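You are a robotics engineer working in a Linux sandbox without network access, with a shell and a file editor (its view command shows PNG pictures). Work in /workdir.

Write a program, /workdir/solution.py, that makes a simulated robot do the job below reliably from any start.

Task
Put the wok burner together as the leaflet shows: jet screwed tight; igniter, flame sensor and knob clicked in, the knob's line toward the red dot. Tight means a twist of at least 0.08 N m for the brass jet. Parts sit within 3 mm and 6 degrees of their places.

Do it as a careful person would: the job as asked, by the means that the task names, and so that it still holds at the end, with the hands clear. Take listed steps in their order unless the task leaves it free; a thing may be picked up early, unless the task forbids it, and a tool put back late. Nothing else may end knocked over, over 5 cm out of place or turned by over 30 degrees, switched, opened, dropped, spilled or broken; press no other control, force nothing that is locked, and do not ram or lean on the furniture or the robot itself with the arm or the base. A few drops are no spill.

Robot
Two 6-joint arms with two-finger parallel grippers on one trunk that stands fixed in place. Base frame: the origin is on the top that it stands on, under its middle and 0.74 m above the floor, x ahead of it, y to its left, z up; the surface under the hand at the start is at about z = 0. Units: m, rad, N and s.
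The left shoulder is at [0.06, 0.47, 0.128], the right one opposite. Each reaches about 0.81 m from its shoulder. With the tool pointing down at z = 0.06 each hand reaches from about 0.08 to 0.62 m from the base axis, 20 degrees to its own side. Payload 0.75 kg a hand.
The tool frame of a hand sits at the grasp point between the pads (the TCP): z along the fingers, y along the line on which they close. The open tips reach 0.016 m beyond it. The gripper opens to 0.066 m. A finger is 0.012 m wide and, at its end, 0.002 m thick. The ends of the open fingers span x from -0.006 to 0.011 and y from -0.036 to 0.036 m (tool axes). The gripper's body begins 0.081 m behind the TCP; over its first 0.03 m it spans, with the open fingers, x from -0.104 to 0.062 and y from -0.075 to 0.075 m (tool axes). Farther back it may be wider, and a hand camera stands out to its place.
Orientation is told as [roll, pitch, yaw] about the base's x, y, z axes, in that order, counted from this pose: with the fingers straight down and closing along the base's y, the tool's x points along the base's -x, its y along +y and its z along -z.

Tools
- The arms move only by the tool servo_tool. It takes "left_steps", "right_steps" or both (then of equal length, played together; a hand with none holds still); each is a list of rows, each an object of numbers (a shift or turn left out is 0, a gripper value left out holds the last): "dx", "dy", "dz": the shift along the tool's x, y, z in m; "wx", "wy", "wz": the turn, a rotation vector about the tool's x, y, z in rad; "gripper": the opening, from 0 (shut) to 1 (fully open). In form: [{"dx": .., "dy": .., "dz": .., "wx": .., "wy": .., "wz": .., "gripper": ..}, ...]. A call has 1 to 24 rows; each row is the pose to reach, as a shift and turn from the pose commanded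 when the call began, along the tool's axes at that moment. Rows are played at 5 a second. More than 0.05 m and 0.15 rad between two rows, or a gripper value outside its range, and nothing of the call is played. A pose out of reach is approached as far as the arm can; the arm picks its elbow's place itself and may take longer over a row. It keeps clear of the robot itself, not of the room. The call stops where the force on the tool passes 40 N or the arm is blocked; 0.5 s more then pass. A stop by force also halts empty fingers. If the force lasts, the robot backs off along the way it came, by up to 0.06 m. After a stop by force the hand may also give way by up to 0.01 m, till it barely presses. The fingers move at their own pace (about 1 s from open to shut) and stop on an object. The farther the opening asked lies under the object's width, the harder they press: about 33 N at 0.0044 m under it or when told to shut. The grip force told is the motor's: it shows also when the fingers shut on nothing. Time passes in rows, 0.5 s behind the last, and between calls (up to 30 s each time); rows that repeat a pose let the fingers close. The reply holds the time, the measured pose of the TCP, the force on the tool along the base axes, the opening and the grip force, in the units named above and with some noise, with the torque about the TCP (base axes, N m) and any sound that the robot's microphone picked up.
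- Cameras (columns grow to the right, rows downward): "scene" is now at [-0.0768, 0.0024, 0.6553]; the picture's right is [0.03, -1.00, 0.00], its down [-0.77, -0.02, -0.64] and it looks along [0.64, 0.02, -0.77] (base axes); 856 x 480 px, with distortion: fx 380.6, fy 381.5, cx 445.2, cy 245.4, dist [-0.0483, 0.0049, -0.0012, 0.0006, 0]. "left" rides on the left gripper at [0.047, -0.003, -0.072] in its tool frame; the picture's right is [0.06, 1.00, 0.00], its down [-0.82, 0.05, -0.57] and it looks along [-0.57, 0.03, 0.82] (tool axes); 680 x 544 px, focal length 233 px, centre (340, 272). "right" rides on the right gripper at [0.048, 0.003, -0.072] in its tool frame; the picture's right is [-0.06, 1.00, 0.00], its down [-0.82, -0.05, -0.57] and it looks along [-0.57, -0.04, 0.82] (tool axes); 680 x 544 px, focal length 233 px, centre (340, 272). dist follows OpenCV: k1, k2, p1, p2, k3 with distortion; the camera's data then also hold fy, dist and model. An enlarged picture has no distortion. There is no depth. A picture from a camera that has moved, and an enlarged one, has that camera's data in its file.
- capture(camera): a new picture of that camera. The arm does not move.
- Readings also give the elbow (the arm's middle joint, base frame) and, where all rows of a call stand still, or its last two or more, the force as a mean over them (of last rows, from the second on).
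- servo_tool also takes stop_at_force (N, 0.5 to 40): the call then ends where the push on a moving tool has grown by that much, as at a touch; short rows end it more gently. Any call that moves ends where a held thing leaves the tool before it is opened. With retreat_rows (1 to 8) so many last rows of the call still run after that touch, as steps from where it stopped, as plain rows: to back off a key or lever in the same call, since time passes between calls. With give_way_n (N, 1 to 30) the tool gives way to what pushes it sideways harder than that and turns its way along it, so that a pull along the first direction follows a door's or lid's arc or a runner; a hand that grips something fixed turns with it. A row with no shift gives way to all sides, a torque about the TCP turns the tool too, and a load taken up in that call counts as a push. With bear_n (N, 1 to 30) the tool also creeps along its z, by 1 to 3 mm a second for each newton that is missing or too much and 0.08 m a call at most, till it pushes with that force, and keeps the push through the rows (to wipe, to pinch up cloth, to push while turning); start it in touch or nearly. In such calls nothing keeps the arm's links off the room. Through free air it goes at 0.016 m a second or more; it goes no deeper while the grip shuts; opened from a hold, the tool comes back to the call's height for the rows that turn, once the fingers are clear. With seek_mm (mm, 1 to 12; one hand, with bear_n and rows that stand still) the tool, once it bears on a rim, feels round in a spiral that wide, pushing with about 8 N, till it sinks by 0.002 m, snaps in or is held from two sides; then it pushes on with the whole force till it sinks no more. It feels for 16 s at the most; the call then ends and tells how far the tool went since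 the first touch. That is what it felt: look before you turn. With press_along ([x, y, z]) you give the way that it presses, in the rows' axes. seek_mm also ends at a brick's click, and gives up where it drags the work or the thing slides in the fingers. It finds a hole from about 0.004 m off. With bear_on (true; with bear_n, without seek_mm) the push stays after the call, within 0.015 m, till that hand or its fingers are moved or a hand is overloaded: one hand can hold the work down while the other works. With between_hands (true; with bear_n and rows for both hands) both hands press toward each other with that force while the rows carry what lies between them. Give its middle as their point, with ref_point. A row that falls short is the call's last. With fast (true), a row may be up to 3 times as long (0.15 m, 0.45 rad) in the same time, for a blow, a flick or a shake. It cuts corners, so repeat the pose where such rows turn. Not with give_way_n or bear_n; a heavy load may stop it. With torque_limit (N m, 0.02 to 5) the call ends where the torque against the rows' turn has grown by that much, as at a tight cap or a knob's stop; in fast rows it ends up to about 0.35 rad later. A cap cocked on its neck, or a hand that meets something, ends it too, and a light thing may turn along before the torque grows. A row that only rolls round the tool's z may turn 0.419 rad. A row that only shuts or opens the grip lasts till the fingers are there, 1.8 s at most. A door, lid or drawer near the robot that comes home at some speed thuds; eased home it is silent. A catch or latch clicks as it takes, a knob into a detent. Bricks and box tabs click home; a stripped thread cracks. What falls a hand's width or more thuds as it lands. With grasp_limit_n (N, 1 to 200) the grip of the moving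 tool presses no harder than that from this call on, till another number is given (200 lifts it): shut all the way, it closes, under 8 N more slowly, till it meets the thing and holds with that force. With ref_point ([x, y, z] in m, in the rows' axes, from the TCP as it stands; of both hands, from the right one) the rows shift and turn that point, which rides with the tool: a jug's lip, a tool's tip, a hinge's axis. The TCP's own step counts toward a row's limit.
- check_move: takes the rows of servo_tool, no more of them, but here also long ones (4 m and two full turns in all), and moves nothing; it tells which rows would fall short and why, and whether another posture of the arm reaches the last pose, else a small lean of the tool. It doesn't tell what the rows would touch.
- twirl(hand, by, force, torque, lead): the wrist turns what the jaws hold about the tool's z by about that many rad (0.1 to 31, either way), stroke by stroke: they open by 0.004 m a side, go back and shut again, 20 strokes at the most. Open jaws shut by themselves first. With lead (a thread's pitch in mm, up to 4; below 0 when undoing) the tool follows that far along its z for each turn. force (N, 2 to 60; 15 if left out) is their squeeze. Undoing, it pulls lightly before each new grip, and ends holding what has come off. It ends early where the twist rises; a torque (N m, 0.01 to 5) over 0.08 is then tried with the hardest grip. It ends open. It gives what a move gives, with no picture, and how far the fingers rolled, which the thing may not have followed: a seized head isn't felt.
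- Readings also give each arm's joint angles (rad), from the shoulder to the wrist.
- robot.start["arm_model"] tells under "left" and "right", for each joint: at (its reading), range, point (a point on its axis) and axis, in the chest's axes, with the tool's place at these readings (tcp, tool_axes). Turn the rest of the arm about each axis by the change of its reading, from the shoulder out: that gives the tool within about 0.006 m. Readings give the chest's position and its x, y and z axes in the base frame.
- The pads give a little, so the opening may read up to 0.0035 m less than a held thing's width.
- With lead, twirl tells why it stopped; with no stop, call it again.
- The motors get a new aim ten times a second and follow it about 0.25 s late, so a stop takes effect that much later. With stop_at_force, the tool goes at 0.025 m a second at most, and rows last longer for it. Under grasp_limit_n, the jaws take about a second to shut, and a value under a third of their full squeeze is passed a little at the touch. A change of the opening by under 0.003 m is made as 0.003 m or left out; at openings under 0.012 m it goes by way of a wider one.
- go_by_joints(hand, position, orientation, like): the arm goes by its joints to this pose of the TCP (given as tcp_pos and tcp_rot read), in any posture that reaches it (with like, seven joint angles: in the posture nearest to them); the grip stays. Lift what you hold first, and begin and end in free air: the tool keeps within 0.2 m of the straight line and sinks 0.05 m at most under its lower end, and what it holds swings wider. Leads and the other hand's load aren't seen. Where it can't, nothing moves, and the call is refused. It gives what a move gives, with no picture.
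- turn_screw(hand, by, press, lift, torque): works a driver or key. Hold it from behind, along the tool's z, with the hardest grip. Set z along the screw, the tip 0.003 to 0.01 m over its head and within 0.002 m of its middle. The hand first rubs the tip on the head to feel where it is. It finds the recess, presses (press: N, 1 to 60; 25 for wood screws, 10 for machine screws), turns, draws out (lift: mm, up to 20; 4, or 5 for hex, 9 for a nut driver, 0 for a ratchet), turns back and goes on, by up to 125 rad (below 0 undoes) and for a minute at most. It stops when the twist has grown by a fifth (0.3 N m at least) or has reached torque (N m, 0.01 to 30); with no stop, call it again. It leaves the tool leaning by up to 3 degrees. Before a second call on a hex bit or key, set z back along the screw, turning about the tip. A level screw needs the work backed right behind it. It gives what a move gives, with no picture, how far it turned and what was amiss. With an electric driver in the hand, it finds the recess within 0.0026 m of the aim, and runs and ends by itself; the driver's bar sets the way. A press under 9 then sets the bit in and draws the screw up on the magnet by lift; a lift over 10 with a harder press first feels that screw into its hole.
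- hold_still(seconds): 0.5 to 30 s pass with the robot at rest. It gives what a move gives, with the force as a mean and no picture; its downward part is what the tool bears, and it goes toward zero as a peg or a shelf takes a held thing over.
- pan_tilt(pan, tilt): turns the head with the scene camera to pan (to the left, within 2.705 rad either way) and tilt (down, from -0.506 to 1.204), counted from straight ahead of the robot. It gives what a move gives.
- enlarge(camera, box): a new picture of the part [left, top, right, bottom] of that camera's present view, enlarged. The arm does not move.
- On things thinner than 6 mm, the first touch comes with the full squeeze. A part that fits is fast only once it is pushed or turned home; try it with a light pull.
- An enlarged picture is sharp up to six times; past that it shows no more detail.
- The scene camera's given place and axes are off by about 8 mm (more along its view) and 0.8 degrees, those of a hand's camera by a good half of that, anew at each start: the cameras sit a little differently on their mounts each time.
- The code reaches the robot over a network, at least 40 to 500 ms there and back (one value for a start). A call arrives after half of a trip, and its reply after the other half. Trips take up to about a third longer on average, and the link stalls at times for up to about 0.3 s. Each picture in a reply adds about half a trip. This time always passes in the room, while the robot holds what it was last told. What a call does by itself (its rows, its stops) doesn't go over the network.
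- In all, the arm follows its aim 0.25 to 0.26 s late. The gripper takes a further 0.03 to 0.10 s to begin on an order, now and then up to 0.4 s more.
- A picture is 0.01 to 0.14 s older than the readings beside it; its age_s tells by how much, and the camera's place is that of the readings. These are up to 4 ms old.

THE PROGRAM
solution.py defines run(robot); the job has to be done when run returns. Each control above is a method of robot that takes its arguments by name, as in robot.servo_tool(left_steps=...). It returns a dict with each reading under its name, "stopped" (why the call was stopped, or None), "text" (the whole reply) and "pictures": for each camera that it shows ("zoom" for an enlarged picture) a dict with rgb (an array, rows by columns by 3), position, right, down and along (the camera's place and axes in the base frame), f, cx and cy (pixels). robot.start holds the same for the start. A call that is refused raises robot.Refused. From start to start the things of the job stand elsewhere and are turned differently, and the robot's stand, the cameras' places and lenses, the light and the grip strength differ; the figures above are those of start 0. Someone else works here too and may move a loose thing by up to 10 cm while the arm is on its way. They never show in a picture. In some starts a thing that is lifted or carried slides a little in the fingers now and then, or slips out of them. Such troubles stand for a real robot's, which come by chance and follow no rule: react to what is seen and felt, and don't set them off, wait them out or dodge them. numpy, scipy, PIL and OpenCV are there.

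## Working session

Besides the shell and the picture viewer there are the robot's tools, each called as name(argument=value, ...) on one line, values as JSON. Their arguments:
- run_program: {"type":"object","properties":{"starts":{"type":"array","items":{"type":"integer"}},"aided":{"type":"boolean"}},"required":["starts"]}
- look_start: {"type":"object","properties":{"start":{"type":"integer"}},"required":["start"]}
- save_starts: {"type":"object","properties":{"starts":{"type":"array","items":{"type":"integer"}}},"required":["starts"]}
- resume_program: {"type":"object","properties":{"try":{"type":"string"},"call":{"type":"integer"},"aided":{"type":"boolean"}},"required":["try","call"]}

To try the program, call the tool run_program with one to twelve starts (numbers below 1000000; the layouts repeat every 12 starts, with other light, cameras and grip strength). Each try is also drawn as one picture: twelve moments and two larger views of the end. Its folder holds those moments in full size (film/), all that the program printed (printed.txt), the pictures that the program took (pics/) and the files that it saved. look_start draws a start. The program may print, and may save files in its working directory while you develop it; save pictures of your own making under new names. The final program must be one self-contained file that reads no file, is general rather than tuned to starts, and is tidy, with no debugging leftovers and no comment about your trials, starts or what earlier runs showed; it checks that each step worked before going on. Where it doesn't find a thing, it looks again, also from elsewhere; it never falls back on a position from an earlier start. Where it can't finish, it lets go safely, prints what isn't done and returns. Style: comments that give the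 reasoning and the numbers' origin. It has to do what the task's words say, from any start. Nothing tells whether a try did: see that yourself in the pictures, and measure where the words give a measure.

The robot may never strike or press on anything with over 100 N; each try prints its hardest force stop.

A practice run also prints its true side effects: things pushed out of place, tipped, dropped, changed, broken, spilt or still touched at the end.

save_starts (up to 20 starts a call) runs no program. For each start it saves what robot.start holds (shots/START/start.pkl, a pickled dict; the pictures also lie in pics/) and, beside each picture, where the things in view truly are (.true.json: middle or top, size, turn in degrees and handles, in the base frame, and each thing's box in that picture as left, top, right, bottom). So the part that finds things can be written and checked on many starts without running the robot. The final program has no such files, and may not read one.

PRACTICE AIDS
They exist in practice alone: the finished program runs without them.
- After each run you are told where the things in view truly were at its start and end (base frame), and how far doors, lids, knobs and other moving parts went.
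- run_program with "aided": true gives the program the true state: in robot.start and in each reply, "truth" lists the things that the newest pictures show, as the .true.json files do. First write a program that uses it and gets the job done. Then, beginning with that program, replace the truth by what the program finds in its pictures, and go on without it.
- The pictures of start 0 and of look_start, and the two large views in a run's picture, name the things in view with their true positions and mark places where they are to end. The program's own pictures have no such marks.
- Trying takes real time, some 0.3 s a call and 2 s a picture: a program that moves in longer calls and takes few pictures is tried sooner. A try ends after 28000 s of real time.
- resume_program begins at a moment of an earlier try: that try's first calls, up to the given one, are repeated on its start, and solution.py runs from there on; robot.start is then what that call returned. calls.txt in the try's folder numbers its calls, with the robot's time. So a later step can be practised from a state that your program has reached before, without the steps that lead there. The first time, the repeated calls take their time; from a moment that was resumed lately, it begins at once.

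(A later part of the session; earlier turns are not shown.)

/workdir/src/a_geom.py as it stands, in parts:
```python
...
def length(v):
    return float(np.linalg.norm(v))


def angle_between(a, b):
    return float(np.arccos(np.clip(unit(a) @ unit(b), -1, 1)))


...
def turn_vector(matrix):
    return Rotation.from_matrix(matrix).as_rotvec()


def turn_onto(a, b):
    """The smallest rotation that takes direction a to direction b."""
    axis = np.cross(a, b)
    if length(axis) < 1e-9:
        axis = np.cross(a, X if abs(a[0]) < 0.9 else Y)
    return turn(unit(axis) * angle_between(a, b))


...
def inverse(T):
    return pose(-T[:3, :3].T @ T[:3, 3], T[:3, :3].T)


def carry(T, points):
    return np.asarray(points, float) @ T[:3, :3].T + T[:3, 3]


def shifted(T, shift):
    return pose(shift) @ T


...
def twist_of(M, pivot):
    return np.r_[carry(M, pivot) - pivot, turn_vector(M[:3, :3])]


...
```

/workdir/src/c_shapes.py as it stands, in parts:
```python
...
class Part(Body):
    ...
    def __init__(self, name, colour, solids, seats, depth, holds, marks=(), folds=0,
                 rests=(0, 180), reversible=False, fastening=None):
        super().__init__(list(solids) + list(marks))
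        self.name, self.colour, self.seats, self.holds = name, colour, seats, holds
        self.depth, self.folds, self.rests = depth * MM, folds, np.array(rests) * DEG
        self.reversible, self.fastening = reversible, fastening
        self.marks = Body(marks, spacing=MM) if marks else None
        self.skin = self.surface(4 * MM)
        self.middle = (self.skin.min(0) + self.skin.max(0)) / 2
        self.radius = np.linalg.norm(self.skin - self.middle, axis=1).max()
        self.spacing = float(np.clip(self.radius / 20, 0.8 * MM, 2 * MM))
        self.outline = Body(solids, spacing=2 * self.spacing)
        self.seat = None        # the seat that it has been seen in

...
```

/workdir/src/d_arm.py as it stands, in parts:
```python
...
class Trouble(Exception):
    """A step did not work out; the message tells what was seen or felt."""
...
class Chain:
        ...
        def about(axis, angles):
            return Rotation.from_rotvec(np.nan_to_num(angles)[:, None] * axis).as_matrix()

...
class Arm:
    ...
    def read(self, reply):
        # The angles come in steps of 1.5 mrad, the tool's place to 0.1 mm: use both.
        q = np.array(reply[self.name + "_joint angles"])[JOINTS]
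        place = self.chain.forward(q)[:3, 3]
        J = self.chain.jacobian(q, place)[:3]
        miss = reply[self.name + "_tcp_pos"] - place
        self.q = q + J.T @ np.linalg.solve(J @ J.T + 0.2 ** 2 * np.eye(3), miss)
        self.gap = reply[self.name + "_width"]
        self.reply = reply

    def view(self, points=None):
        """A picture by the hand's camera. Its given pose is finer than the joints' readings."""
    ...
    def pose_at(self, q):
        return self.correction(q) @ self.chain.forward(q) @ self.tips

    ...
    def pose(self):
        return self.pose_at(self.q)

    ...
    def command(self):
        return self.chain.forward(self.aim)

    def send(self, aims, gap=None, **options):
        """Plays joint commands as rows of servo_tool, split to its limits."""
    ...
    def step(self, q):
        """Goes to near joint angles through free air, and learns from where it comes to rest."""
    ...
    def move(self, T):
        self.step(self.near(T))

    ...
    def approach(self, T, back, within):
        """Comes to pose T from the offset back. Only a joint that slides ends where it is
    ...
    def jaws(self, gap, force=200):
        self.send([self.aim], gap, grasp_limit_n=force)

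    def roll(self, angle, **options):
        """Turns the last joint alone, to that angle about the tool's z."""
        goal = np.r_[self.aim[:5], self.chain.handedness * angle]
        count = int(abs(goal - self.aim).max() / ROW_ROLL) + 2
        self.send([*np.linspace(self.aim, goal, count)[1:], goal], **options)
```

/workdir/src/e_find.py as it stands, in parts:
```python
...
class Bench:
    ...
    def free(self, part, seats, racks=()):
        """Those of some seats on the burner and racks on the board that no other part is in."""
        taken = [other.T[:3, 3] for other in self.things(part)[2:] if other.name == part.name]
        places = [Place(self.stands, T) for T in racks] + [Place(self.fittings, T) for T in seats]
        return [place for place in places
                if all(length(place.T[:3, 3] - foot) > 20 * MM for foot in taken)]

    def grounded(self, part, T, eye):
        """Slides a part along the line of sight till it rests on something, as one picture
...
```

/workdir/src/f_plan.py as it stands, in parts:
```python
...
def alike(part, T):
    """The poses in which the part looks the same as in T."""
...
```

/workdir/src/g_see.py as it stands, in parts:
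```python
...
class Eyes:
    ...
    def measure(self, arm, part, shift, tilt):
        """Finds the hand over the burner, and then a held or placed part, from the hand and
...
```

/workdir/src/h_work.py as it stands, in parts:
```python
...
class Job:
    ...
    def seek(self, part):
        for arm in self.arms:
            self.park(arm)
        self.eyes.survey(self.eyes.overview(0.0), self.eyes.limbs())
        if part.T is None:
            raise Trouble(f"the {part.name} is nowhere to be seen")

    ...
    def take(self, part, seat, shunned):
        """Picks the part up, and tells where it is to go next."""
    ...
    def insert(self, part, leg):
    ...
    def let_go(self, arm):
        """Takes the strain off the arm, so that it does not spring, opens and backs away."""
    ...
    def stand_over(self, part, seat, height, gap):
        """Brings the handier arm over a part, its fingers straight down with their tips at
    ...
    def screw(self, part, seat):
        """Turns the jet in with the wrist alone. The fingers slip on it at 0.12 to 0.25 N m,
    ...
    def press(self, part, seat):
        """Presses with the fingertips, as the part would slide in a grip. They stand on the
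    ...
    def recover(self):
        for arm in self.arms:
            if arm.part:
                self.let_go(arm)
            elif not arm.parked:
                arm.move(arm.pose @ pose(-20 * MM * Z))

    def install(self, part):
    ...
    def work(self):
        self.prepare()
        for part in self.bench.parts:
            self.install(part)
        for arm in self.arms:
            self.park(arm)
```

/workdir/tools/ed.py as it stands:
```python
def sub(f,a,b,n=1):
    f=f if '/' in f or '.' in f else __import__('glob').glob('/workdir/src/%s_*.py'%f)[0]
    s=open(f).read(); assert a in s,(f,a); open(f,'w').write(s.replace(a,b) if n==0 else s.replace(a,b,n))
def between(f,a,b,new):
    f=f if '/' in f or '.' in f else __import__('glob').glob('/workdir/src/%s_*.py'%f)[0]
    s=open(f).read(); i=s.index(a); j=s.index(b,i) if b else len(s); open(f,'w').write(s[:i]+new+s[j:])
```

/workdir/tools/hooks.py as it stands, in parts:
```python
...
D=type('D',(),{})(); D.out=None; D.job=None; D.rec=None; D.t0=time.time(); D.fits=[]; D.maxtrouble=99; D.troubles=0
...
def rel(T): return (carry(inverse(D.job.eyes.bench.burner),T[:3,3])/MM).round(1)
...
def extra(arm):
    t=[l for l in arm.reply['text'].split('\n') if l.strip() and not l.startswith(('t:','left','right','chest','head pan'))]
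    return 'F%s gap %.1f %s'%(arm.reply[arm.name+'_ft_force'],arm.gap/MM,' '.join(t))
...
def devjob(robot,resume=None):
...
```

```bash
cd /workdir; cat src/g_see.py src/h_work.py
```

```text
# ----------------------------------------------------------------------------- looking

def around(centre, radius):
    """Points on a ball: what an enlarged picture has to take in."""
    return centre + radius * unit(list(itertools.product((-1, 0, 1), repeat=3)))


def misfit(part, T, goal):
    """How far a part's middle is from where it would be at the goal, and by what angle."""
    if part.folds:
        angle = min(length(turn_vector((other @ inverse(T))[:3, :3])) for other in alike(part, goal))
    else:
        angle = angle_between(T[:3, 2], goal[:3, 2])
    return length(carry(T, part.middle) - carry(goal, part.middle)), angle


class Eyes:
    """All that is done with the three cameras."""

    def __init__(self, robot, arms):
        self.robot, self.arms, self.lens = robot, arms, Lens(robot, "scene")
        self.head, self.pan, self.bench = None, None, None
        self.refuted = collections.defaultdict(list)    # where a close look found no such part

    def head_view(self, points):
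        return View(self.lens.shoot(self.head, points), self.head)

    def limbs(self):
        return [limb for arm in self.arms for limb in arm.limbs()]

    def overview(self, pan):
        """Six enlarged pictures that cover the arms' reach. The burner in them tells the
        head's true pose; its first sighting, set level, defines the frame."""
        turned = pan != self.pan
        if turned:
            self.robot.pan_tilt(pan=pan, tilt=0.95)
            self.head, self.pan = camera_pose(self.lens.shoot(None)), None
        views = [self.head_view(list(itertools.product(xs, ys, (0, 0.04))))
                 for xs in ((0.08, 0.34), (0.3, 0.68))
                 for ys in ((-0.6, -0.16), (-0.2, 0.24), (0.2, 0.64))]
        if turned:
            seen = self.find_burner(views)
            if self.bench is None:
                self.bench = Bench(levelled(seen, seen[2, 3]), [arm.chain.shoulder for arm in self.arms])
            self.head, self.pan = self.bench.burner @ inverse(seen) @ self.head, pan
            for view in views:
                view.T = self.head
        return views

    def find_burner(self, views):
        """Fits the burner's fittings around each round red patch, in any turn."""
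        dots = []
        for view in views:
            red = likeness(tones(view.level(0)), *COLOURS["red"])
            blobs = cv2.GaussianBlur(red, (0, 0), 3) - 2 * cv2.GaussianBlur(red, (0, 0), 12)
            v, u = np.nonzero((blobs == ndimage.maximum_filter(blobs, 25)) & (blobs > 0.02))
            for merit, ray in zip(blobs[v, u], view.rays(np.c_[u, v])):
                # The robot stands on the table, so the steel top is about that much above zero.
                dots.append((merit, view.eye + ray * (-TABLE * MM - view.eye[2]) / ray[2]))
        dots = [dot for _, dot in sorted(dots, key=lambda entry: -entry[0])[:4]]
        for yaw, dot in itertools.product(sorted(range(-180, 180, 12), key=abs), dots):
            T = pose(dot, turn(yaw * DEG * Z)) @ place(-DOT_X, 0, 0)
            unsure = spread((3 * MM, 3 * MM, 15 * MM), 0, axes=turn_onto(Z, unit(dot - views[0].eye)))
            near = [view for view in views if view.shows(around(T[:3, 3], 0.07)).any()]
            fit = Fit(near, [Body(FITTINGS, T)], [], dot, unsure + spread(0, DEG, 5 * DEG), 3 * MM)
            T = fit.M @ T
            fit = Fit(near, [Body(FITTINGS, T)], [], dot, spread(12 * MM, DEG), MM, search=False)
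            if fit.support > SURE:
                return fit.M @ T
        raise Trouble("the burner is not to be seen")

    def survey(self, views, hiders):
        """Checks that the loose parts in these views lie where they did, and seeks the rest."""
        bench, loose = self.bench, [part for part in self.bench.parts if part.seat is None]
        for part in loose:
            if part.T is not None and not self.lies_at(views, part, part.T, hiders):
                part.T = None
        for part in loose:
            if part.name == "pan support" and part.T is None:
                part.T = next((place.T for place in bench.free(part, SLOTS, RACKS[::-1])
                               if self.lies_at(views, part, place.T, hiders, unseen=False)), None)
        missing = sorted((part for part in loose if part.T is None), key=lambda part: -part.radius)
        chart = Chart(views, bench.tops) if missing else None
        for part in missing:
            part.T = next((T for T in bench.search(chart, part, hiders) if all(
                length(carry(T, part.middle) - spot) > 12 * MM for spot in self.refuted[part])), None)

    def lies_at(self, views, part, T, hiders, unseen=True):
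        """Whether the views show the part in that pose; unseen where they can't tell."""
        centre, blockers = carry(T, part.middle), self.bench.solids(part) + hiders
        views = [view for view in views if view.shows(centre)]
        fit = Fit(views, [part.at(T)], blockers, centre, spread(3 * MM, 3 * DEG))
        if fit.count < 25:
            return unseen
        return credible(fit.support, views, part.at(fit.M @ T), blockers)

    def find_fingers(self, arm, views):
        """The camera sits some mm off its given place; the open fingers in its pictures
        tell where."""
        views = [copy.copy(view) for view in views]
        for grain, search in ((2.5 * MM, True), (0.7 * MM, False)):
            for view in views:
                view.T = arm.eye
            ends, roots = (Body(finger_pair(sections, OPEN / MM), np.eye(4), MM)
                           for sections in (FINGER_END, FINGER_ROOT))
            fit = Fit(views, [ends], [roots], arm.eye[:3, 3], spread(5 * MM, 0.5 * DEG), grain, search)
            if fit.support < SURE:
                raise Trouble(f"the {arm.name} camera does not show its fingers")
            arm.eye = inverse(fit.M) @ arm.eye

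    def fit_landmarks(self, views, pivot, doubt):
        """Fits the burner's fittings together with the parts that are seated on it."""
        bench = self.bench
        marks = [bench.fittings] + [part for part in bench.parts if part.seat is not None]
        blockers = self.limbs() + [thing for thing in bench.things() if thing not in marks]
        grain = float(np.clip(length(doubt[:3]) / 2, MM, 4 * MM))
        return Fit(views, marks, blockers, pivot, doubt, grain)

    def track_burner(self, view):
        """The burner creeps by a mm or two under the work."""
        burner = self.bench.burner
        fit = self.fit_landmarks([view], burner[:3, 3],
                                 spread((1.5 * MM, 1.5 * MM, 0.01 * MM), 0.002 * DEG, 0.5 * DEG))
        if fit.support > 0.45 and fit.count > 60:
            self.bench.move_burner(fit.M @ burner)

    def find_hand(self, arm, views):
        """Corrects the arm's model by the landmarks as its camera sees them."""
        here = arm.pose
        fit = self.fit_landmarks(views, here[:3, 3], arm.doubt())
        if fit.support < 0.4:
            return False
        arm.seen_at(inverse(fit.M) @ here, fit.cover)
        for view in views:
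            view.T = arm.pose @ arm.eye
        return True

    def inspect(self, arm, part, shift):
        """A close look at a lying part, which is thought to be within about shift of part.T."""
        bench = self.bench
        view = arm.view(around(part.centre, part.radius + 3 * shift + 4 * MM))
        blockers = bench.solids(part) + [arm.fingers()]
        tilt, starts = max(shift / part.radius, 2 * DEG), [part.T]
        if part.rests.max() > 0 and not part.reversible and not part.folds:
            starts.append(part.about(part.centre, part.T[:3, :3] @ DOWN))
        seen = max((Sighting([view], part, T, blockers, shift, tilt) for T in starts),
                   key=lambda sighting: sighting.merit)
        if seen.support < SURE:
            other = recognise([view], part, part.centre, attitudes(part, False), blockers,
                              lambda T: bench.grounded(part, T, view.eye) is not None)
            seen = other if other and other.merit > seen.merit + 0.05 else seen
        if not credible(seen.support, [view], part.at(seen.T), blockers):
            self.refuted[part].append(part.centre)
            part.T = None
            raise Trouble(f"the {part.name} is not where it was seen")
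        # Where it seems to hover or be sunk, either the arm is lower or higher than thought,
        # or the distance is off, which rests on a size known to about 0.1 mm.
        held, T = inverse(arm.pose) @ seen.T, bench.grounded(part, seen.T, view.eye)
        if T is not None and abs(T[2, 3] - seen.T[2, 3]) < 12 * MM:
            vague = 0.1 * MM * length(part.centre - view.eye) / part.skin[:, 0].max() + 0.3 * MM
            arm.seen_at(shifted(arm.pose, (T - seen.T)[2, 3] * Z),
                        np.diag([1, 1, vague / 3, 1, 1, 1]) ** 2)
            T = bench.grounded(part, arm.pose @ held, (arm.pose @ arm.eye)[:3, 3])
        part.T = arm.pose @ held
        if T is not None and length((T - part.T)[:3, 3]) < 6 * MM:
            part.T = T

    def measure(self, arm, part, shift, tilt):
        """Finds the hand over the burner, and then a held or placed part, from the hand and
        from the head: each view gives the distance that the other lacks."""
        held = arm.part is part
        if held:
            part.T = arm.pose @ inverse(arm.grip.G)
        wide, close = arm.view(), arm.view(around(part.centre, part.radius + 15 * MM))
        views = [close, self.head_view(around(part.centre, part.radius + 25 * MM))]
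        self.track_burner(views[1])
        self.find_hand(arm, [wide, close])
        if held:
            part.T = arm.pose @ inverse(arm.grip.G)
        blockers = self.bench.solids(part) + self.limbs()
        seen = Sighting(views, part, part.T, blockers, shift, tilt)
        if seen.support < SURE:
            wider = Sighting(views, part, part.T, blockers, 3 * shift, 3 * tilt)
            seen = wider if wider.support > seen.support + 0.05 else seen
        if seen.support < FAINT:
            raise Trouble(f"the {part.name} is not to be seen at the {arm.name} hand")
        part.T = seen.T
        if held:
            arm.grip = arm.grip._replace(G=inverse(part.T) @ arm.pose)


# ----------------------------------------------------------------------------- the job

SLACK = 5 * MM      # a part that is still to be fastened stands at most this far proud
STROKE = 2.6        # the wrist turns this far to both sides of its middle, rad
TIGHT = 0.08        # N m, from the task


class Job:
    def __init__(self, robot):
        self.robot, self.arms = robot, [Arm(robot, name) for name in ("left", "right")]
        self.eyes, self.bench, self.planner = Eyes(robot, self.arms), None, None

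    # -- getting about

    @staticmethod
    def parking(arm):
        """High beside its own shoulder, an arm is clear of the work and of the head's view."""
        return pose(arm.chain.shoulder + (0.19, arm.side * 0.08, 0.2), tool_axes(0))

    def park(self, arm):
        if not arm.parked:
            arm.follow(self.planner.route(arm, self.parking(arm), arm.gap))
            arm.parked = True

    def travel(self, arm, T, gap=None):
        """One arm works at a time, so they cannot meet."""
        for other in self.arms:
            if other is not arm:
                self.park(other)
        arm.parked = False
        arm.follow(self.planner.route(arm, T, max(gap or 0, arm.gap)), gap)

    def prepare(self):
        for arm in self.arms:
            arm.jump(arm.solve(self.parking(arm)))
            arm.parked = True
        views = self.eyes.overview(0.0)
        self.bench = self.eyes.bench
        self.planner = Planner(self.bench, self.arms, self.eyes.head[:3, 3])
        self.eyes.survey(views, self.eyes.limbs())
        for arm in self.arms:
            self.calibrate(arm)

    def calibrate(self, arm):
        """Looks at the burner from postures that differ in every joint, the first ones high
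        enough for an arm that is some 30 mm from where it reads."""
        found = 0
        for k, (spot, yaw, lean) in enumerate((
                ((-0.03, 0.06, 0.13), -45, 23), ((-0.04, 0.24, 0.13), -75, 54),
                ((-0.2, 0.14, 0.08), -20, 25), ((-0.09, 0.08, 0.07), 20, 0),
                ((-0.09, 0.08, 0.07), -80, 0))):
            H = pose(self.bench.burner[:3, 3] + np.multiply(spot, (1, arm.side, 1)),
                     tool_axes(arm.side * yaw * DEG, lean * DEG))
            self.travel(arm, H)
            arm.step(arm.q + (-1) ** k * 2 * RUN_UP * [1, 1, -1, 1, 1, 1])      # shows the friction
            view = arm.view()
            if k == 0:
                self.eyes.find_fingers(arm, [view, arm.lens.frame])
                view.T = arm.pose @ arm.eye
            found += self.eyes.find_hand(arm, [view])
        if found < 3:
            raise Trouble(f"the {arm.name} camera does not show the burner")

    def seek(self, part):
        for arm in self.arms:
            self.park(arm)
        self.eyes.survey(self.eyes.overview(0.0), self.eyes.limbs())
        if part.T is None:
            raise Trouble(f"the {part.name} is nowhere to be seen")

    # -- handling a part

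    def take(self, part, seat, shunned):
        """Picks the part up, and tells where it is to go next."""
        for _ in range(3):
            leg = self.planner.leg(part, seat, shunned)
            arm, G, part.T = leg.arm, leg.grip.G, leg.start
            self.travel(arm, part.T @ G @ pose(-BACK * Z), opening(leg.grip))
            self.eyes.inspect(arm, part, 3.5 * MM)
            shift, angle = misfit(part, part.T, leg.start)
            if shift < 8 * MM and angle < 8 * DEG:
                break
        else:
            raise Trouble(f"the {part.name} seems to lie differently at each look")
        arm.move(part.T @ G @ pose(-18 * MM * Z))
        before = part.T
        self.eyes.inspect(arm, part, 1.2 * MM)
        shift, angle = misfit(part, part.T, before)
        if shift > 6 * MM or angle > 12 * DEG:
            raise Trouble(f"the {part.name} lies differently from close by")
        H = part.T @ G
        shunned.append(H)
        arm.move(H)
        if length((arm.pose - H)[:3, 3] / (2 * MM, 2 * MM, MM)) > 1:
            arm.approach(H, -7 * MM * H[:3, 2], (1.5 * MM, 1.5 * MM, 0.8 * MM))
        arm.jaws(0)
        if not -5 * MM < arm.gap - leg.grip.width < 2.5 * MM:
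            raise Trouble(f"the fingers shut to {arm.gap / MM:.0f} mm on the {part.name}")
        # Shutting centres the part between the fingers; the other ways it stays as it lay.
        G = inverse(part.T) @ arm.pose
        G[:3, 3] -= G[:3, 1] * (G[:3, 1] @ (G - leg.grip.G)[:3, 3])
        arm.part, arm.grip = part, leg.grip._replace(G=G)
        arm.feel(shifted(arm.pose, (part.depth + ABOVE) * Z), 8 * MM)
        shunned.pop()
        return leg

    @staticmethod
    def hand_over(leg, height):
        """The hand's pose that has the part, as it sits in the fingers now, above its goal."""
        arm, goal = leg.arm, leg.goal.T
        if not arm.part.folds:
            R = (goal @ leg.grip.G @ inverse(arm.grip.G))[:3, :3]
            goal = pose(goal[:3, 3], turn_onto(R[:, 2], goal[:3, 2]) @ R)
        return shifted(goal @ arm.grip.G, height * Z)

    def put(self, part, leg):
        arm = leg.arm
        guided = leg.final or part.name == "pan support"
        rim = part.depth if guided else 0.0
        self.travel(arm, self.hand_over(leg, rim + ABOVE))
        self.eyes.measure(arm, part, 1.5 * MM, 3 * DEG)
        arm.clicked = False
        if guided:
            self.insert(part, leg)
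        else:
            arm.move(self.hand_over(leg, 4 * MM))
            arm.feel(self.hand_over(leg, -0.5 * MM))
        self.let_go(arm)
        if not leg.final:
            part.T = leg.goal.T
            return
        self.check(arm, part, leg.goal, SLACK if part.fastening else 0.0)
        if part.fastening == "thread":
            self.screw(part, leg.goal)
        if part.fastening == "click" and not arm.clicked:
            self.press(part, leg.goal)
        part.seat = leg.goal

    def check(self, arm, part, seat, slack=0.0):
        """Looks whether the part is in its seat, or at most slack above it."""
        self.eyes.measure(arm, part, MM, 2 * DEG)
        proud = np.clip((part.T - seat.T)[2, 3], 0, slack)
        shift, angle = misfit(part, part.T, shifted(seat.T, proud * Z))
        if shift > 2 * MM or angle > 4 * DEG:
            raise Trouble(f"the {part.name} sits {shift / MM:.1f} mm and "
                          f"{angle / DEG:.0f} degrees off its place")

    def insert(self, part, leg):
        arm = leg.arm
        for attempt in range(4):
            for _ in range(3):
                arm.approach(self.hand_over(leg, part.depth + 2.5 * MM), 5 * MM * Z,
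                             (0.5 * MM, 0.5 * MM, 2 * MM))
                self.eyes.measure(arm, part, 0.7 * MM, 1.5 * DEG)
                if length((part.T - leg.goal.T)[:2, 3]) < 0.8 * MM and (
                        misfit(part, part.T, leg.goal.T)[1] < 2 * DEG):
                    break
            arm.feel(self.hand_over(leg, -3 * MM), 3 * MM)
            proud = (arm.pose @ inverse(arm.grip.G) - leg.goal.T)[2, 3]
            if proud < (SLACK if part.fastening else 1.5 * MM):
                return
            arm.feel(self.hand_over(leg, part.depth + 7 * MM))
            self.eyes.measure(arm, part, MM, 3 * DEG)
        raise Trouble(f"the {part.name} does not go in")

    def let_go(self, arm):
        """Takes the strain off the arm, so that it does not spring, opens and backs away."""
        part, grip = arm.part, arm.grip
        arm.push(0 * Z)
        part.T = arm.pose @ inverse(grip.G)
        arm.part = arm.grip = None
        arm.jaws(max(opening(grip), arm.gap))
        arm.move(arm.pose @ pose(-BACK * Z))

    # -- fastening

    def stand_over(self, part, seat, height, gap):
        """Brings the handier arm over a part, its fingers straight down with their tips at
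        that height over the seat. Gives the arm and the hand's pose in the seat's frame."""
        def hand(arm):
            return pose(seat.T[:3, 3], tool_axes(bearing(seat.T[:3, 3] - arm.chain.shoulder)))

        arm = min(self.arms, key=lambda arm: arm.chain.discomfort(
            arm.joints_for([shifted(hand(arm), height * Z)]), 0)[0])
        self.travel(arm, shifted(hand(arm), height * Z), gap)
        self.eyes.measure(arm, part, MM, 2 * DEG)
        return arm, hand(arm)

    def screw(self, part, seat):
        """Turns the jet in with the wrist alone. The fingers slip on it at 0.12 to 0.25 N m,
        which is over the twist that is asked for and spares the thread."""
        arm, H = self.stand_over(part, seat, 28 * MM, 26 * MM)
        H = H @ pose(arm.tips[0, 3] * X)    # the wrist's axis is off the fingertips' middle
        arm.approach(shifted(H, 8.5 * MM * Z), 5 * MM * Z, (0.6 * MM, 0.6 * MM, MM))
        twists = []
        for stroke in range(9):
            arm.push(0 * Z)
            arm.roll(-STROKE)
            arm.jaws(0, 12 if stroke < 3 else 30)
            twists.append([])
            for angle in np.linspace(-STROKE, STROKE, 3 if stroke < 3 else 6)[1:]:
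                arm.roll(angle)
                twists[-1].append(arm.reply[arm.name + "_torque"][2])
            arm.jaws(26 * MM)
            # The first strokes run free, and so show the joint's own friction.
            tight = stroke > 2 and sorted(twists[-1])[-2] - np.mean(twists[:3]) > TIGHT
            if tight:
                self.eyes.measure(arm, part, MM, DEG)
                if (part.T - seat.T)[2, 3] < 0.7 * MM:
                    break
        print(twists)
        arm.roll(0)
        arm.move(shifted(arm.pose, 30 * MM * Z))
        self.check(arm, part, seat)
        if not tight:
            raise Trouble(f"the {part.name} does not get tight")

    def press(self, part, seat):
        """Presses with the fingertips, as the part would slide in a grip. They stand on the
        knob's top, or on a pin's shoulder to both sides of its electrode."""
        top = part.skin[np.hypot(*part.skin[:, :2].T) > 4 * MM, 2].max()
        arm, H = self.stand_over(part, seat, top + 25 * MM, 5.5 * MM)
        arm.approach(shifted(H, (top + 16 * MM) * Z), 5 * MM * Z, (0.6 * MM, 0.6 * MM, 2 * MM))
        arm.clicked = False
        arm.feel(shifted(H, (top - MM) * Z))
        for force in range(6, 45, 5):
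            if not arm.clicked:
                arm.push(-force * Z)
        arm.push(0 * Z)
        arm.move(shifted(arm.pose, 30 * MM * Z))
        self.check(arm, part, seat)
        if not arm.clicked:
            raise Trouble(f"the {part.name} does not click")

    def recover(self):
        for arm in self.arms:
            if arm.part:
                self.let_go(arm)
            elif not arm.parked:
                arm.move(arm.pose @ pose(-20 * MM * Z))

    def install(self, part):
        seat, shunned = self.bench.free(part, part.seats)[0], []
        for _ in range(8):
            try:
                if part.T is None:
                    self.seek(part)
                self.put(part, self.take(part, seat, shunned))
            except Trouble as trouble:
                print(f"{trouble}; trying again")
                self.recover()
            if part.seat is not None:
                return
        raise Trouble(f"the {part.name} could not be fitted")

    def work(self):
        self.prepare()
        for part in self.bench.parts:
            self.install(part)
        for arm in self.arms:
            self.park(arm)
```

```bash
cd /workdir; cat tools/dev.py tools/hooks.py tools/devlog.py tools/ed.py tools/last.sh tools/log.sh tools/mont.py; ls runs | tail -20; df -h /workdir | tail -1
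```

```text
import sys, json, glob, os, pickle
os.environ.setdefault("OPENBLAS_NUM_THREADS","1")
sys.path.insert(0,'/workdir/tools')
for _f in sorted(glob.glob('/workdir/src/[a-y]_*.py')):
    exec(compile(open(_f).read(),_f,'exec'))
from PIL import Image
from devlog import load
np.set_printoptions(precision=2,suppress=True,linewidth=160)
R0=np.diag([-1.,1,-1])
def pic(path):
    d=json.load(open(path[:-4]+'.json')); d['rgb']=np.array(Image.open(path).convert('RGB')); return d
def rawview(path):
    p=pic(path); v=View(p,camera_pose(p)); v.T0=v.T.copy(); v.name=path; return v
def draw(view,bodies,blockers=(),img=None,color=(0,255,0),sc=1):
    if img is None: img=cv2.resize(view.rgb,None,fx=sc,fy=sc,interpolation=cv2.INTER_CUBIC)
    t=Trace(view,bodies,blockers,np.zeros(3))
    for u,v in (t.pixels+.5)*sc-.5:
        cv2.circle(img,(int(round(u*8)),int(round(v*8))),7,color,-1,cv2.LINE_AA,3)
    return img
def mont(ims,cols,out='/tmp/a.png',sc=1,labels=None):
    ims=[cv2.resize(i,None,fx=sc,fy=sc,interpolation=cv2.INTER_AREA) for i in ims]
    h=max(i.shape[0] for i in ims); w=max(i.shape[1] for i in ims)
    W=np.zeros((h*((len(ims)+cols-1)//cols),w*cols,3),np.uint8)
    for k,i in enumerate(ims):
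        if labels: cv2.putText(i,str(labels[k]),(3,13),0,0.45,(255,255,0),1,cv2.LINE_AA)
        W[k//cols*h:k//cols*h+i.shape[0],k%cols*w:k%cols*w+i.shape[1]]=i
    Image.fromarray(W).save(out)
def tcp(r,h): return pose(r[h+'_tcp_pos'],Rotation.from_euler('xyz',r[h+'_tcp_rot']).as_matrix()@R0)
def onplane(v,px,z):
    r=v.rays(np.array(px,float)); return v.eye+r*((z-v.eye[2])/r[:,2])[:,None]
def tw(t): return np.r_[t[:3]/MM,t[3:]/DEG]
def kind_of(n):
    for k in('cover','support','base','tube','head','ring','crown','disc','bezel','jet','igniter','sensor','knob'):
        if k in n: return k
def crop(views,c,bodies,blockers=(),r=.035,n=230,color=(0,255,0)):
    v=min(views,key=lambda v:abs(v.project(c)[0]/v.size-.5).max()); px,dep=v.project(c); s=n/(2*r*v.f/dep)
    A=np.array([[s,0,n/2-s*px[0]],[0,s,n/2-s*px[1]]]); im=cv2.warpAffine(v.rgb,A,(n,n),flags=cv2.INTER_CUBIC)
    if bodies:
        for u,w in Trace(v,bodies,blockers,c).pixels@A[:,:2].T+A[:,2]:
            if abs(u)<1e4 and abs(w)<1e4: cv2.circle(im,(int(u*8),int(w*8)),5,color,-1,cv2.LINE_AA,3)
    return im
# dev only: logs what the job sees and does
import time, traceback
from devlog import Logged
cv2.setNumThreads(1)
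class Stop(BaseException): pass
D=type('D',(),{})(); D.out=None; D.job=None; D.rec=None; D.t0=time.time(); D.fits=[]; D.maxtrouble=99; D.troubles=0
def say(*a):
    print('%4d %5.0f'%(D.robot.n,D.robot.t),*a,file=D.out,flush=True)
def truth_of(part):
    ts=[t for t in (D.robot.truth or []) if kind_of(t['name'])==kind_of(part.name)]
    return min(ts,key=lambda t:length(t['centre']-part.centre)) if ts and part.T is not None else None
def vs_truth(part):
    t=truth_of(part)
    if not t or D.base is None: return ''
    e=(part.centre-D.job.bench.stands.T[:3,3])-(t['centre']-D.base)
    return 'ERR %s tilt %.0f/%d'%((e/MM).round(1),angle_between(part.T[:3,2],Z)/DEG,t['tilt'])
def snapshot(job):
    b=job.eyes.bench
    return dict(burner=b.burner,board=b.stands.T,parts=[(p.T,p.seat and p.seat.local) for p in b.parts],head=job.eyes.head,pan=job.eyes.pan,base=D.base,
      arms=[dict({k:copy.deepcopy(v) for k,v in a.__dict__.items() if k in('q','gap','tips','aim','ways','mount','eye','parked')},errors=(a.errors.mean.copy(),a.errors.cover.copy()),lag=(a.lag.weights.mean.copy(),a.lag.weights.cover.copy()),part=a.part and b.parts.index(a.part),grip=a.grip and tuple(a.grip)) for a in job.arms])
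def restore(job,s):
    e=job.eyes; b=job.bench=e.bench=Bench(s['board'],[a.chain.shoulder for a in job.arms]); b.move_burner(s['burner']); e.head,e.pan=s['head'],s['pan']; D.base=s['base']
    for p,(T,seat) in zip(b.parts,s['parts']): p.T,p.seat=T,None if seat is None else Place(b.fittings,seat)
    for a,d in zip(job.arms,s['arms']):
        d=copy.deepcopy(d); d.pop('command',0); a.errors.mean,a.errors.cover=d.pop('errors'); a.lag.weights.mean,a.lag.weights.cover=d.pop('lag')
        k,g=d.pop('part'),d.pop('grip'); a.part=None if k is None else b.parts[k]; a.grip=g and Grip(*g); a.__dict__.update(d)
    job.planner=Planner(b,job.arms,e.head[:3,3])
def hook(cls,name,after,snap=False):
    f=getattr(cls,name)
    def g(self,*a,**k):
        n0=len(D.fits); t0=time.process_time(); D.n0=n=D.robot.n; before=snap and snapshot(D.job); r=None; err=''
        try: r=f(self,*a,**k); return r
        except Trouble as e: err=' !!'+str(e); raise
        finally:
            try:
                msg=after(self,r,*a)
                if msg is not None: say(name,msg,' '.join('%.2f/%d'%x for x in D.fits[n0:][-6:]),'(%.1fs)'%(time.process_time()-t0),err)
                if snap and D.rec:
                    P=D.job.bench.parts
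                    pickle.dump((n,D.robot.n,name,[('arm',x.name) if isinstance(x,Arm) else ('part',P.index(x)) if isinstance(x,Part) else None if isinstance(x,(Leg,list,Place)) else x for x in a],before,snapshot(D.job)),D.rec); D.rec.flush()
            except Exception as e: say(name,'hook failed',repr(e),err)
    setattr(cls,name,g)
_fi=Fit.__init__
def _fit(self,*a,**k): _fi(self,*a,**k); D.fits.append((self.support,self.count))
Fit.__init__=_fit
def rel(T): return (carry(inverse(D.job.eyes.bench.burner),T[:3,3])/MM).round(1)
def legtext(P,leg,part,*a):
    if leg is None: return part.name
    tot,n,st=P.debug; out=''
    for k,(node,h,Tp,g,c) in enumerate(st):
        H=Tp@g.G
        if k%2==0: out+=' | %s th%.0f'%(h[0].upper(),np.arctan2(-g.G[2,0],-g.G[2,2])/DEG)
        out+=' %s[lean%.0f c%.1f]'%('' if node<2 or k%2==0 else rel(Tp).round(),np.sign(-H[2,0])*np.arccos(np.clip(-H[2,2],-1,1))/DEG,c-HANDLING)
    return '%s n%d tot %.1f%s'%(part.name,n,tot,out)
_sa=Arm.seen_at
def _seen(self,T,cover):
    p=self.pose; _sa(self,T,cover); say('   seen_at',self.name,tw(twist_between(p,T)).round(1),'left',tw(twist_between(self.pose,T)).round(1))
Arm.seen_at=_seen
def extra(arm):
    t=[l for l in arm.reply['text'].split('\n') if l.strip() and not l.startswith(('t:','left','right','chest','head pan'))]
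    return 'F%s gap %.1f %s'%(arm.reply[arm.name+'_ft_force'],arm.gap/MM,' '.join(t))
def parttext(e,r,arm,part,*a):
    if part.T is None: return part.name+' none'
    return '%s %s at %s tilt %.1f yaw %.1f %s'%(arm.name,part.name,rel(part.T),angle_between(part.T[:3,2],Z)/DEG,wrap(bearing(part.T[:3,0])-bearing(e.bench.burner[:3,0]))/DEG,vs_truth(part))+(' inhand %s'%tw(twist_between(inverse(D.leg.grip.G),inverse(arm.grip.G))).round(1) if arm.part and D.leg else '')
def _leg(P,leg,*a): D.leg=leg; return legtext(P,leg,*a)
D.leg=None
hook(Planner,'leg',_leg)
hook(Eyes,'find_burner',lambda e,r,*a:str(r[:3,3]))
hook(Eyes,'find_fingers',lambda e,r,arm,*a:str(tw(twist_between(inverse(arm.tips)@arm.mount,arm.eye))))
hook(Eyes,'track_burner',lambda e,r,*a:str(tw(twist_between(e.bench.stands.T,e.bench.burner)).round(1)))
hook(Eyes,'find_hand',lambda e,r,*a:str(r))
hook(Eyes,'survey',lambda e,r,*a:'\n'+''.join('      %s %s\n'%(p.name,'NONE' if p.T is None else vs_truth(p) or rel(p.T)) for p in e.bench.parts if p.seat is None))
hook(Eyes,'inspect',parttext,True); hook(Eyes,'measure',parttext,True)
for _n in('move','feel','approach'): hook(Arm,_n,lambda a,r,T,*x:'%s miss %s %s'%(a.name,tw(twist_between(T,a.pose)).round(1),extra(a)))
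hook(Arm,'jaws',lambda a,r,*x:extra(a)); hook(Arm,'push',lambda a,r,f:'%.0f %s %s'%(length(f),rel(a.pose),extra(a)))
hook(Job,'travel',lambda j,r,a,T,*x:'%s miss %s'%(a.name,tw(twist_between(T,a.pose)).round(1)))
hook(Arm,'roll',lambda a,r,x:'%.1f tq %s gf %s %s %s'%(x,a.reply[a.name+'_torque'],a.reply[a.name+'_gripper_force'],rel(a.pose@pose(-3*MM*X)),extra(a)))
hook(Job,'take',lambda j,r,p,*x:p.name,True)
hook(Job,'install',lambda j,r,p,*x:'======== %s %s wall %.0f'%(p.name,'DONE' if p.seat is not None else 'FAILED',time.time()-D.t0),True)
_rec=Job.recover
def _recover(self,*a):
    D.troubles+=1; say('RECOVER',traceback.format_exc(limit=0).strip())
    if D.troubles>D.maxtrouble: raise Stop()
    _rec(self,*a)
Job.recover=_recover
def records(d):
    out=[]
    with open(d+'/rec.pkl','rb') as f:
        while True:
            try: out.append(pickle.load(f))
            except Exception: return out
def devjob(robot,resume=None):
    D.robot=robot=Logged(robot); D.out=open('out.txt','w'); D.rec=open('rec.pkl','wb'); D.t0=time.time()
    if resume:
        d='/workdir/runs/'+resume[0]; robot.start=dict(load(d)[0][3],pictures={c:pic(d+'/pics/000_%s.png'%c) for c in('scene','left','right')})
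    B=[t for t in robot.start.get('truth',[]) if 'base' in t['name']]
    D.base=np.array(B[0]['centre'])+.0125*heading((B[0]['yaw']+90)*DEG)+[0,0,.013] if B else None
    D.job=job=Job(robot)
    if resume: restore(job,[r for r in records(d) if r[0]==resume[1]][-1][4])
    return job
import pickle, time
class Logged:
    """dev only: records every call"""
    def __init__(s,robot):
        s.r=robot; s.start=robot.start; s.Refused=robot.Refused; s.n=0; s.t=0
        s.f=open('log.pkl','wb'); s.rec('start',{},robot.start); s.last=robot.start; s.truth=robot.start.get('truth')
    def rec(s,name,kw,r):
        d={k:v for k,v in r.items() if k!='pictures'}
        d['pictures']={c:{a:b for a,b in p.items() if a!='rgb'} for c,p in r.get('pictures',{}).items()}
        pickle.dump((s.n,name,kw,d),s.f); s.f.flush()
    def __getattr__(s,name):
        def f(**kw):
            s.n+=1
            try: r=getattr(s.r,name)(**kw)
            except s.Refused as e:
                s.rec(name,kw,{'text':'REFUSED '+str(e),'stopped':'refused'}); raise
            s.rec(name,kw,r); s.last=r; s.t=r.get('t',s.t)
            if r.get('truth'): s.truth=r['truth']
            return r
        return f
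def load(d):
    out=[]
    with open(d+'/log.pkl','rb') as f:
        while True:
            try: out.append(pickle.load(f))
            except Exception: break
    return out
def sub(f,a,b,n=1):
    f=f if '/' in f or '.' in f else __import__('glob').glob('/workdir/src/%s_*.py'%f)[0]
    s=open(f).read(); assert a in s,(f,a); open(f,'w').write(s.replace(a,b) if n==0 else s.replace(a,b,n))
def between(f,a,b,new):
    f=f if '/' in f or '.' in f else __import__('glob').glob('/workdir/src/%s_*.py'%f)[0]
    s=open(f).read(); i=s.index(a); j=s.index(b,i) if b else len(s); open(f,'w').write(s[:i]+new+s[j:])
#!/bin/bash
# prints the folders of the latest run
n=$(ls /workdir/runs | sort | tail -1 | cut -d_ -f1); ls -d /workdir/runs/${n}_*
#!/bin/bash
# log.sh [folder]: the log without the calibration lines
d=${1:-$(/workdir/tools/last.sh | head -1)}; cut -c1-${W:-200} $d/out.txt | grep -v "seen_at\|find_hand\|track_burner"
#!/usr/bin/env python3
# usage: mont.py out cols scale files...
import sys
from PIL import Image, ImageDraw
out=sys.argv[1]; cols=int(sys.argv[2]); sc=float(sys.argv[3]); fs=sys.argv[4:]
ims=[Image.open(f).convert('RGB') for f in fs]
ims=[i.resize((int(i.width*sc),int(i.height*sc)),Image.LANCZOS) for i in ims]
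w=max(i.width for i in ims);h=max(i.height for i in ims)
rows=(len(ims)+cols-1)//cols
W=Image.new('RGB',(w*cols,h*rows))
for k,i in enumerate(ims):
    ImageDraw.Draw(i).text((3,3),'/'.join(fs[k].split('/')[-3::2]),fill=(255,255,0))
    W.paste(i,((k%cols)*w,(k//cols)*h))
W.save(out)
008_start125
008_start126
008_start127
008_start128
008_start129
008_start130
009_start120
010_start120
011_start120
012_start120
013_start120
014_start120
015_start120
015_start125
015_start127
016_start120
016_start127
017_start127
018_start127
019_start120
/dev/vda        252G  2.0G   80G   3% /
```

```bash
cd /workdir; mkdir -p bak; cp -r src bak/src_020; cat > /tmp/e.py <<'EOF'
import sys; sys.path.insert(0,'/workdir/tools')
from ed import *
sub('g','''def misfit(part, T, goal):
    """How far a part's middle is from where it would be at the goal, and by what angle."""
    if part.folds:
        angle = min(length(turn_vector((other @ inverse(T))[:3, :3])) for other in alike(part, goal))
    else:
        angle = angle_between(T[:3, 2], goal[:3, 2])
    return length(carry(T, part.middle) - carry(goal, part.middle)), angle
''','''def matched(part, T, model):
    """Of the poses in which the part looks the same as in T, the one nearest to the model."""
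    if part.folds:
        return max(alike(part, T), key=lambda other: (other * model)[:3, :3].sum())
    axis = -T[:3, 2] if part.reversible and T[:3, 2] @ model[:3, 2] < 0 else T[:3, 2]
    return part.about(carry(T, part.middle), turn_onto(model[:3, 2], axis) @ model[:3, :3])


def misfit(part, T, goal):
    """How far a part's middle is from where it would be at the goal, and by what angle."""
    twist = twist_of(matched(part, T, goal) @ inverse(goal), carry(goal, part.middle))
    return length(twist[:3]), length(twist[3:])
''')
sub('g','''        held, T = inverse(arm.pose) @ seen.T, bench.grounded(part, seen.T, view.eye)
''','''        held = inverse(arm.pose) @ matched(part, seen.T, part.T)
        T = bench.grounded(part, seen.T, view.eye)
''')
sub('d','''        self.gap = reply[self.name + "_width"]
''','''        self.gap = reply[self.name + "_width"]
        self.torque = np.array(reply[self.name + "_torque"])
''')
between('d','    def roll(self, angle, **options):',None,'''    def rolled(self, q, angle):
        """The same posture with the last joint at that angle about the tool's z."""
        return np.r_[q[:5], self.chain.handedness * angle]

    def roll(self, angle):
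        """Turns the last joint alone, and tells the torque against it."""
        self.send([self.rolled(self.aim, angle)] * 2)
        return -self.torque @ self.command[:3, 2]

    def roll_axis(self):
        """Where the last joint's axis passes the fingertips."""
        return (self.pose + self.pose_at(self.q + np.pi * np.eye(6)[5]))[:3, 3] / 2
''')
between('h','        self.let_go(arm)\n        if not leg.final:','    def insert(self','''        self.let_go(arm)
        if leg.final:
            self.check(arm, part, leg.goal, part.slack)
        else:
            part.T = leg.goal.T
        return arm.clicked

    @staticmethod
    def is_in(part, seat, slack):
        """Whether the part is in its seat, or at most slack above it. The bounds are two
        thirds of the task's 3 mm and 6 degrees; the rest is for the cameras' error."""
        proud = np.clip((part.T - seat.T)[2, 3], 0, slack)
        shift, angle = misfit(part, part.T, shifted(seat.T, proud * Z))
        return shift < 2 * MM and angle < 4 * DEG

    def check(self, arm, part, seat, slack=0.0):
        self.eyes.measure(arm, part, MM, 2 * DEG)
        if not self.is_in(part, seat, slack):
            raise Trouble(f"the {part.name} does not sit right")

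''')
sub('h','''            if proud < (SLACK if part.fastening else 1.5 * MM):''','''            if proud < max(part.slack, 1.5 * MM):''')
sub('h','''SLACK = 5 * MM      # a part that is still to be fastened stands at most this far proud
''','')
sub('c','''        self.reversible, self.fastening = reversible, fastening
''','''        self.reversible, self.fastening = reversible, fastening
        self.slack = 5 * MM * bool(fastening)       # how proud it may stand till it is fastened
''')
between('h','    def screw(self, part, seat):','    def press(self','''    def screw(self, part, seat):
        """Turns the jet in with the wrist alone. A full grip slips on it at 0.12 to 0.25 N m,
        which is over the twist that is asked for and spares the thread."""
        arm, H = self.stand_over(part, seat, 28 * MM, 30 * MM)
        H = H @ pose(-carry(inverse(arm.pose), arm.roll_axis()))
        arm.approach(shifted(H, 6 * MM * Z), 5 * MM * Z, (0.6 * MM, 0.6 * MM, MM))
        start = arm.rolled(arm.q, -STROKE)
        idle = np.mean([arm.roll(0.2 * k) for k in range(1, 6)])    # the joint's own friction
        twists = [0, 0]
        for _ in range(14):
            arm.step(start)
            arm.jaws(0, 30)
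            for angle in np.arange(-STROKE, STROKE, 0.37)[1:]:
                before = arm.roll_axis()
                twist = arm.roll(angle) - idle
                # On a jet that stands still the fingers roll off sideways, 3 mm in such a step.
                if twist > TIGHT or length(arm.roll_axis() - before) > 1.8 * MM:
                    break
            arm.jaws(30 * MM)
            twists.append(twist)
            if min(twists[-2:]) > TIGHT:
                break
        arm.step(arm.rolled(start, 0))
        arm.move(shifted(arm.pose, 30 * MM * Z))
        self.check(arm, part, seat)
        if min(twists[-2:]) <= TIGHT or (part.T - seat.T)[2, 3] > 0.7 * MM:
            raise Trouble(f"the {part.name} is not tight")

''')
between('h','    def install(self, part):','    def work(self','''    def install(self, part):
        seat, shunned, clicked = self.bench.free(part, part.seats)[0], [], False
        for _ in range(10):
            try:
                if part.T is None:
                    self.seek(part)
                if not self.is_in(part, seat, part.slack):
                    clicked = self.put(part, self.take(part, seat, shunned))
                if self.is_in(part, seat, part.slack):
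                    if part.fastening == "thread":
                        self.screw(part, seat)
                    if part.fastening == "click" and not clicked:
                        self.press(part, seat)
                    part.seat = seat
                    return
            except Trouble as trouble:
                print(f"{trouble}; trying again")
                self.recover()
        raise Trouble(f"the {part.name} could not be fitted")

''')
sub('tools/hooks.py',"'%.1f tq %s gf %s %s %s'%(x,a.reply[a.name+'_torque'],a.reply[a.name+'_gripper_force'],rel(a.pose@pose(-3*MM*X)),extra(a))","'%.1f tq %.2f gf %s %s %s'%(x,r or 0,a.reply[a.name+'_gripper_force'],rel(pose(a.roll_axis())),extra(a))")
EOF
python3 /tmp/e.py; cat > solution.py <<'EOF'
exec(open('/workdir/tools/dev.py').read()); exec(open('/workdir/tools/hooks.py').read())
def run(robot):
    job=devjob(robot); D.maxtrouble=2
    try: job.work()
    except Stop: pass
EOF
cp solution.py tools/sol_dev.py; python3 -c "exec(open('solution.py').read())"
```

```text
(no output)
```

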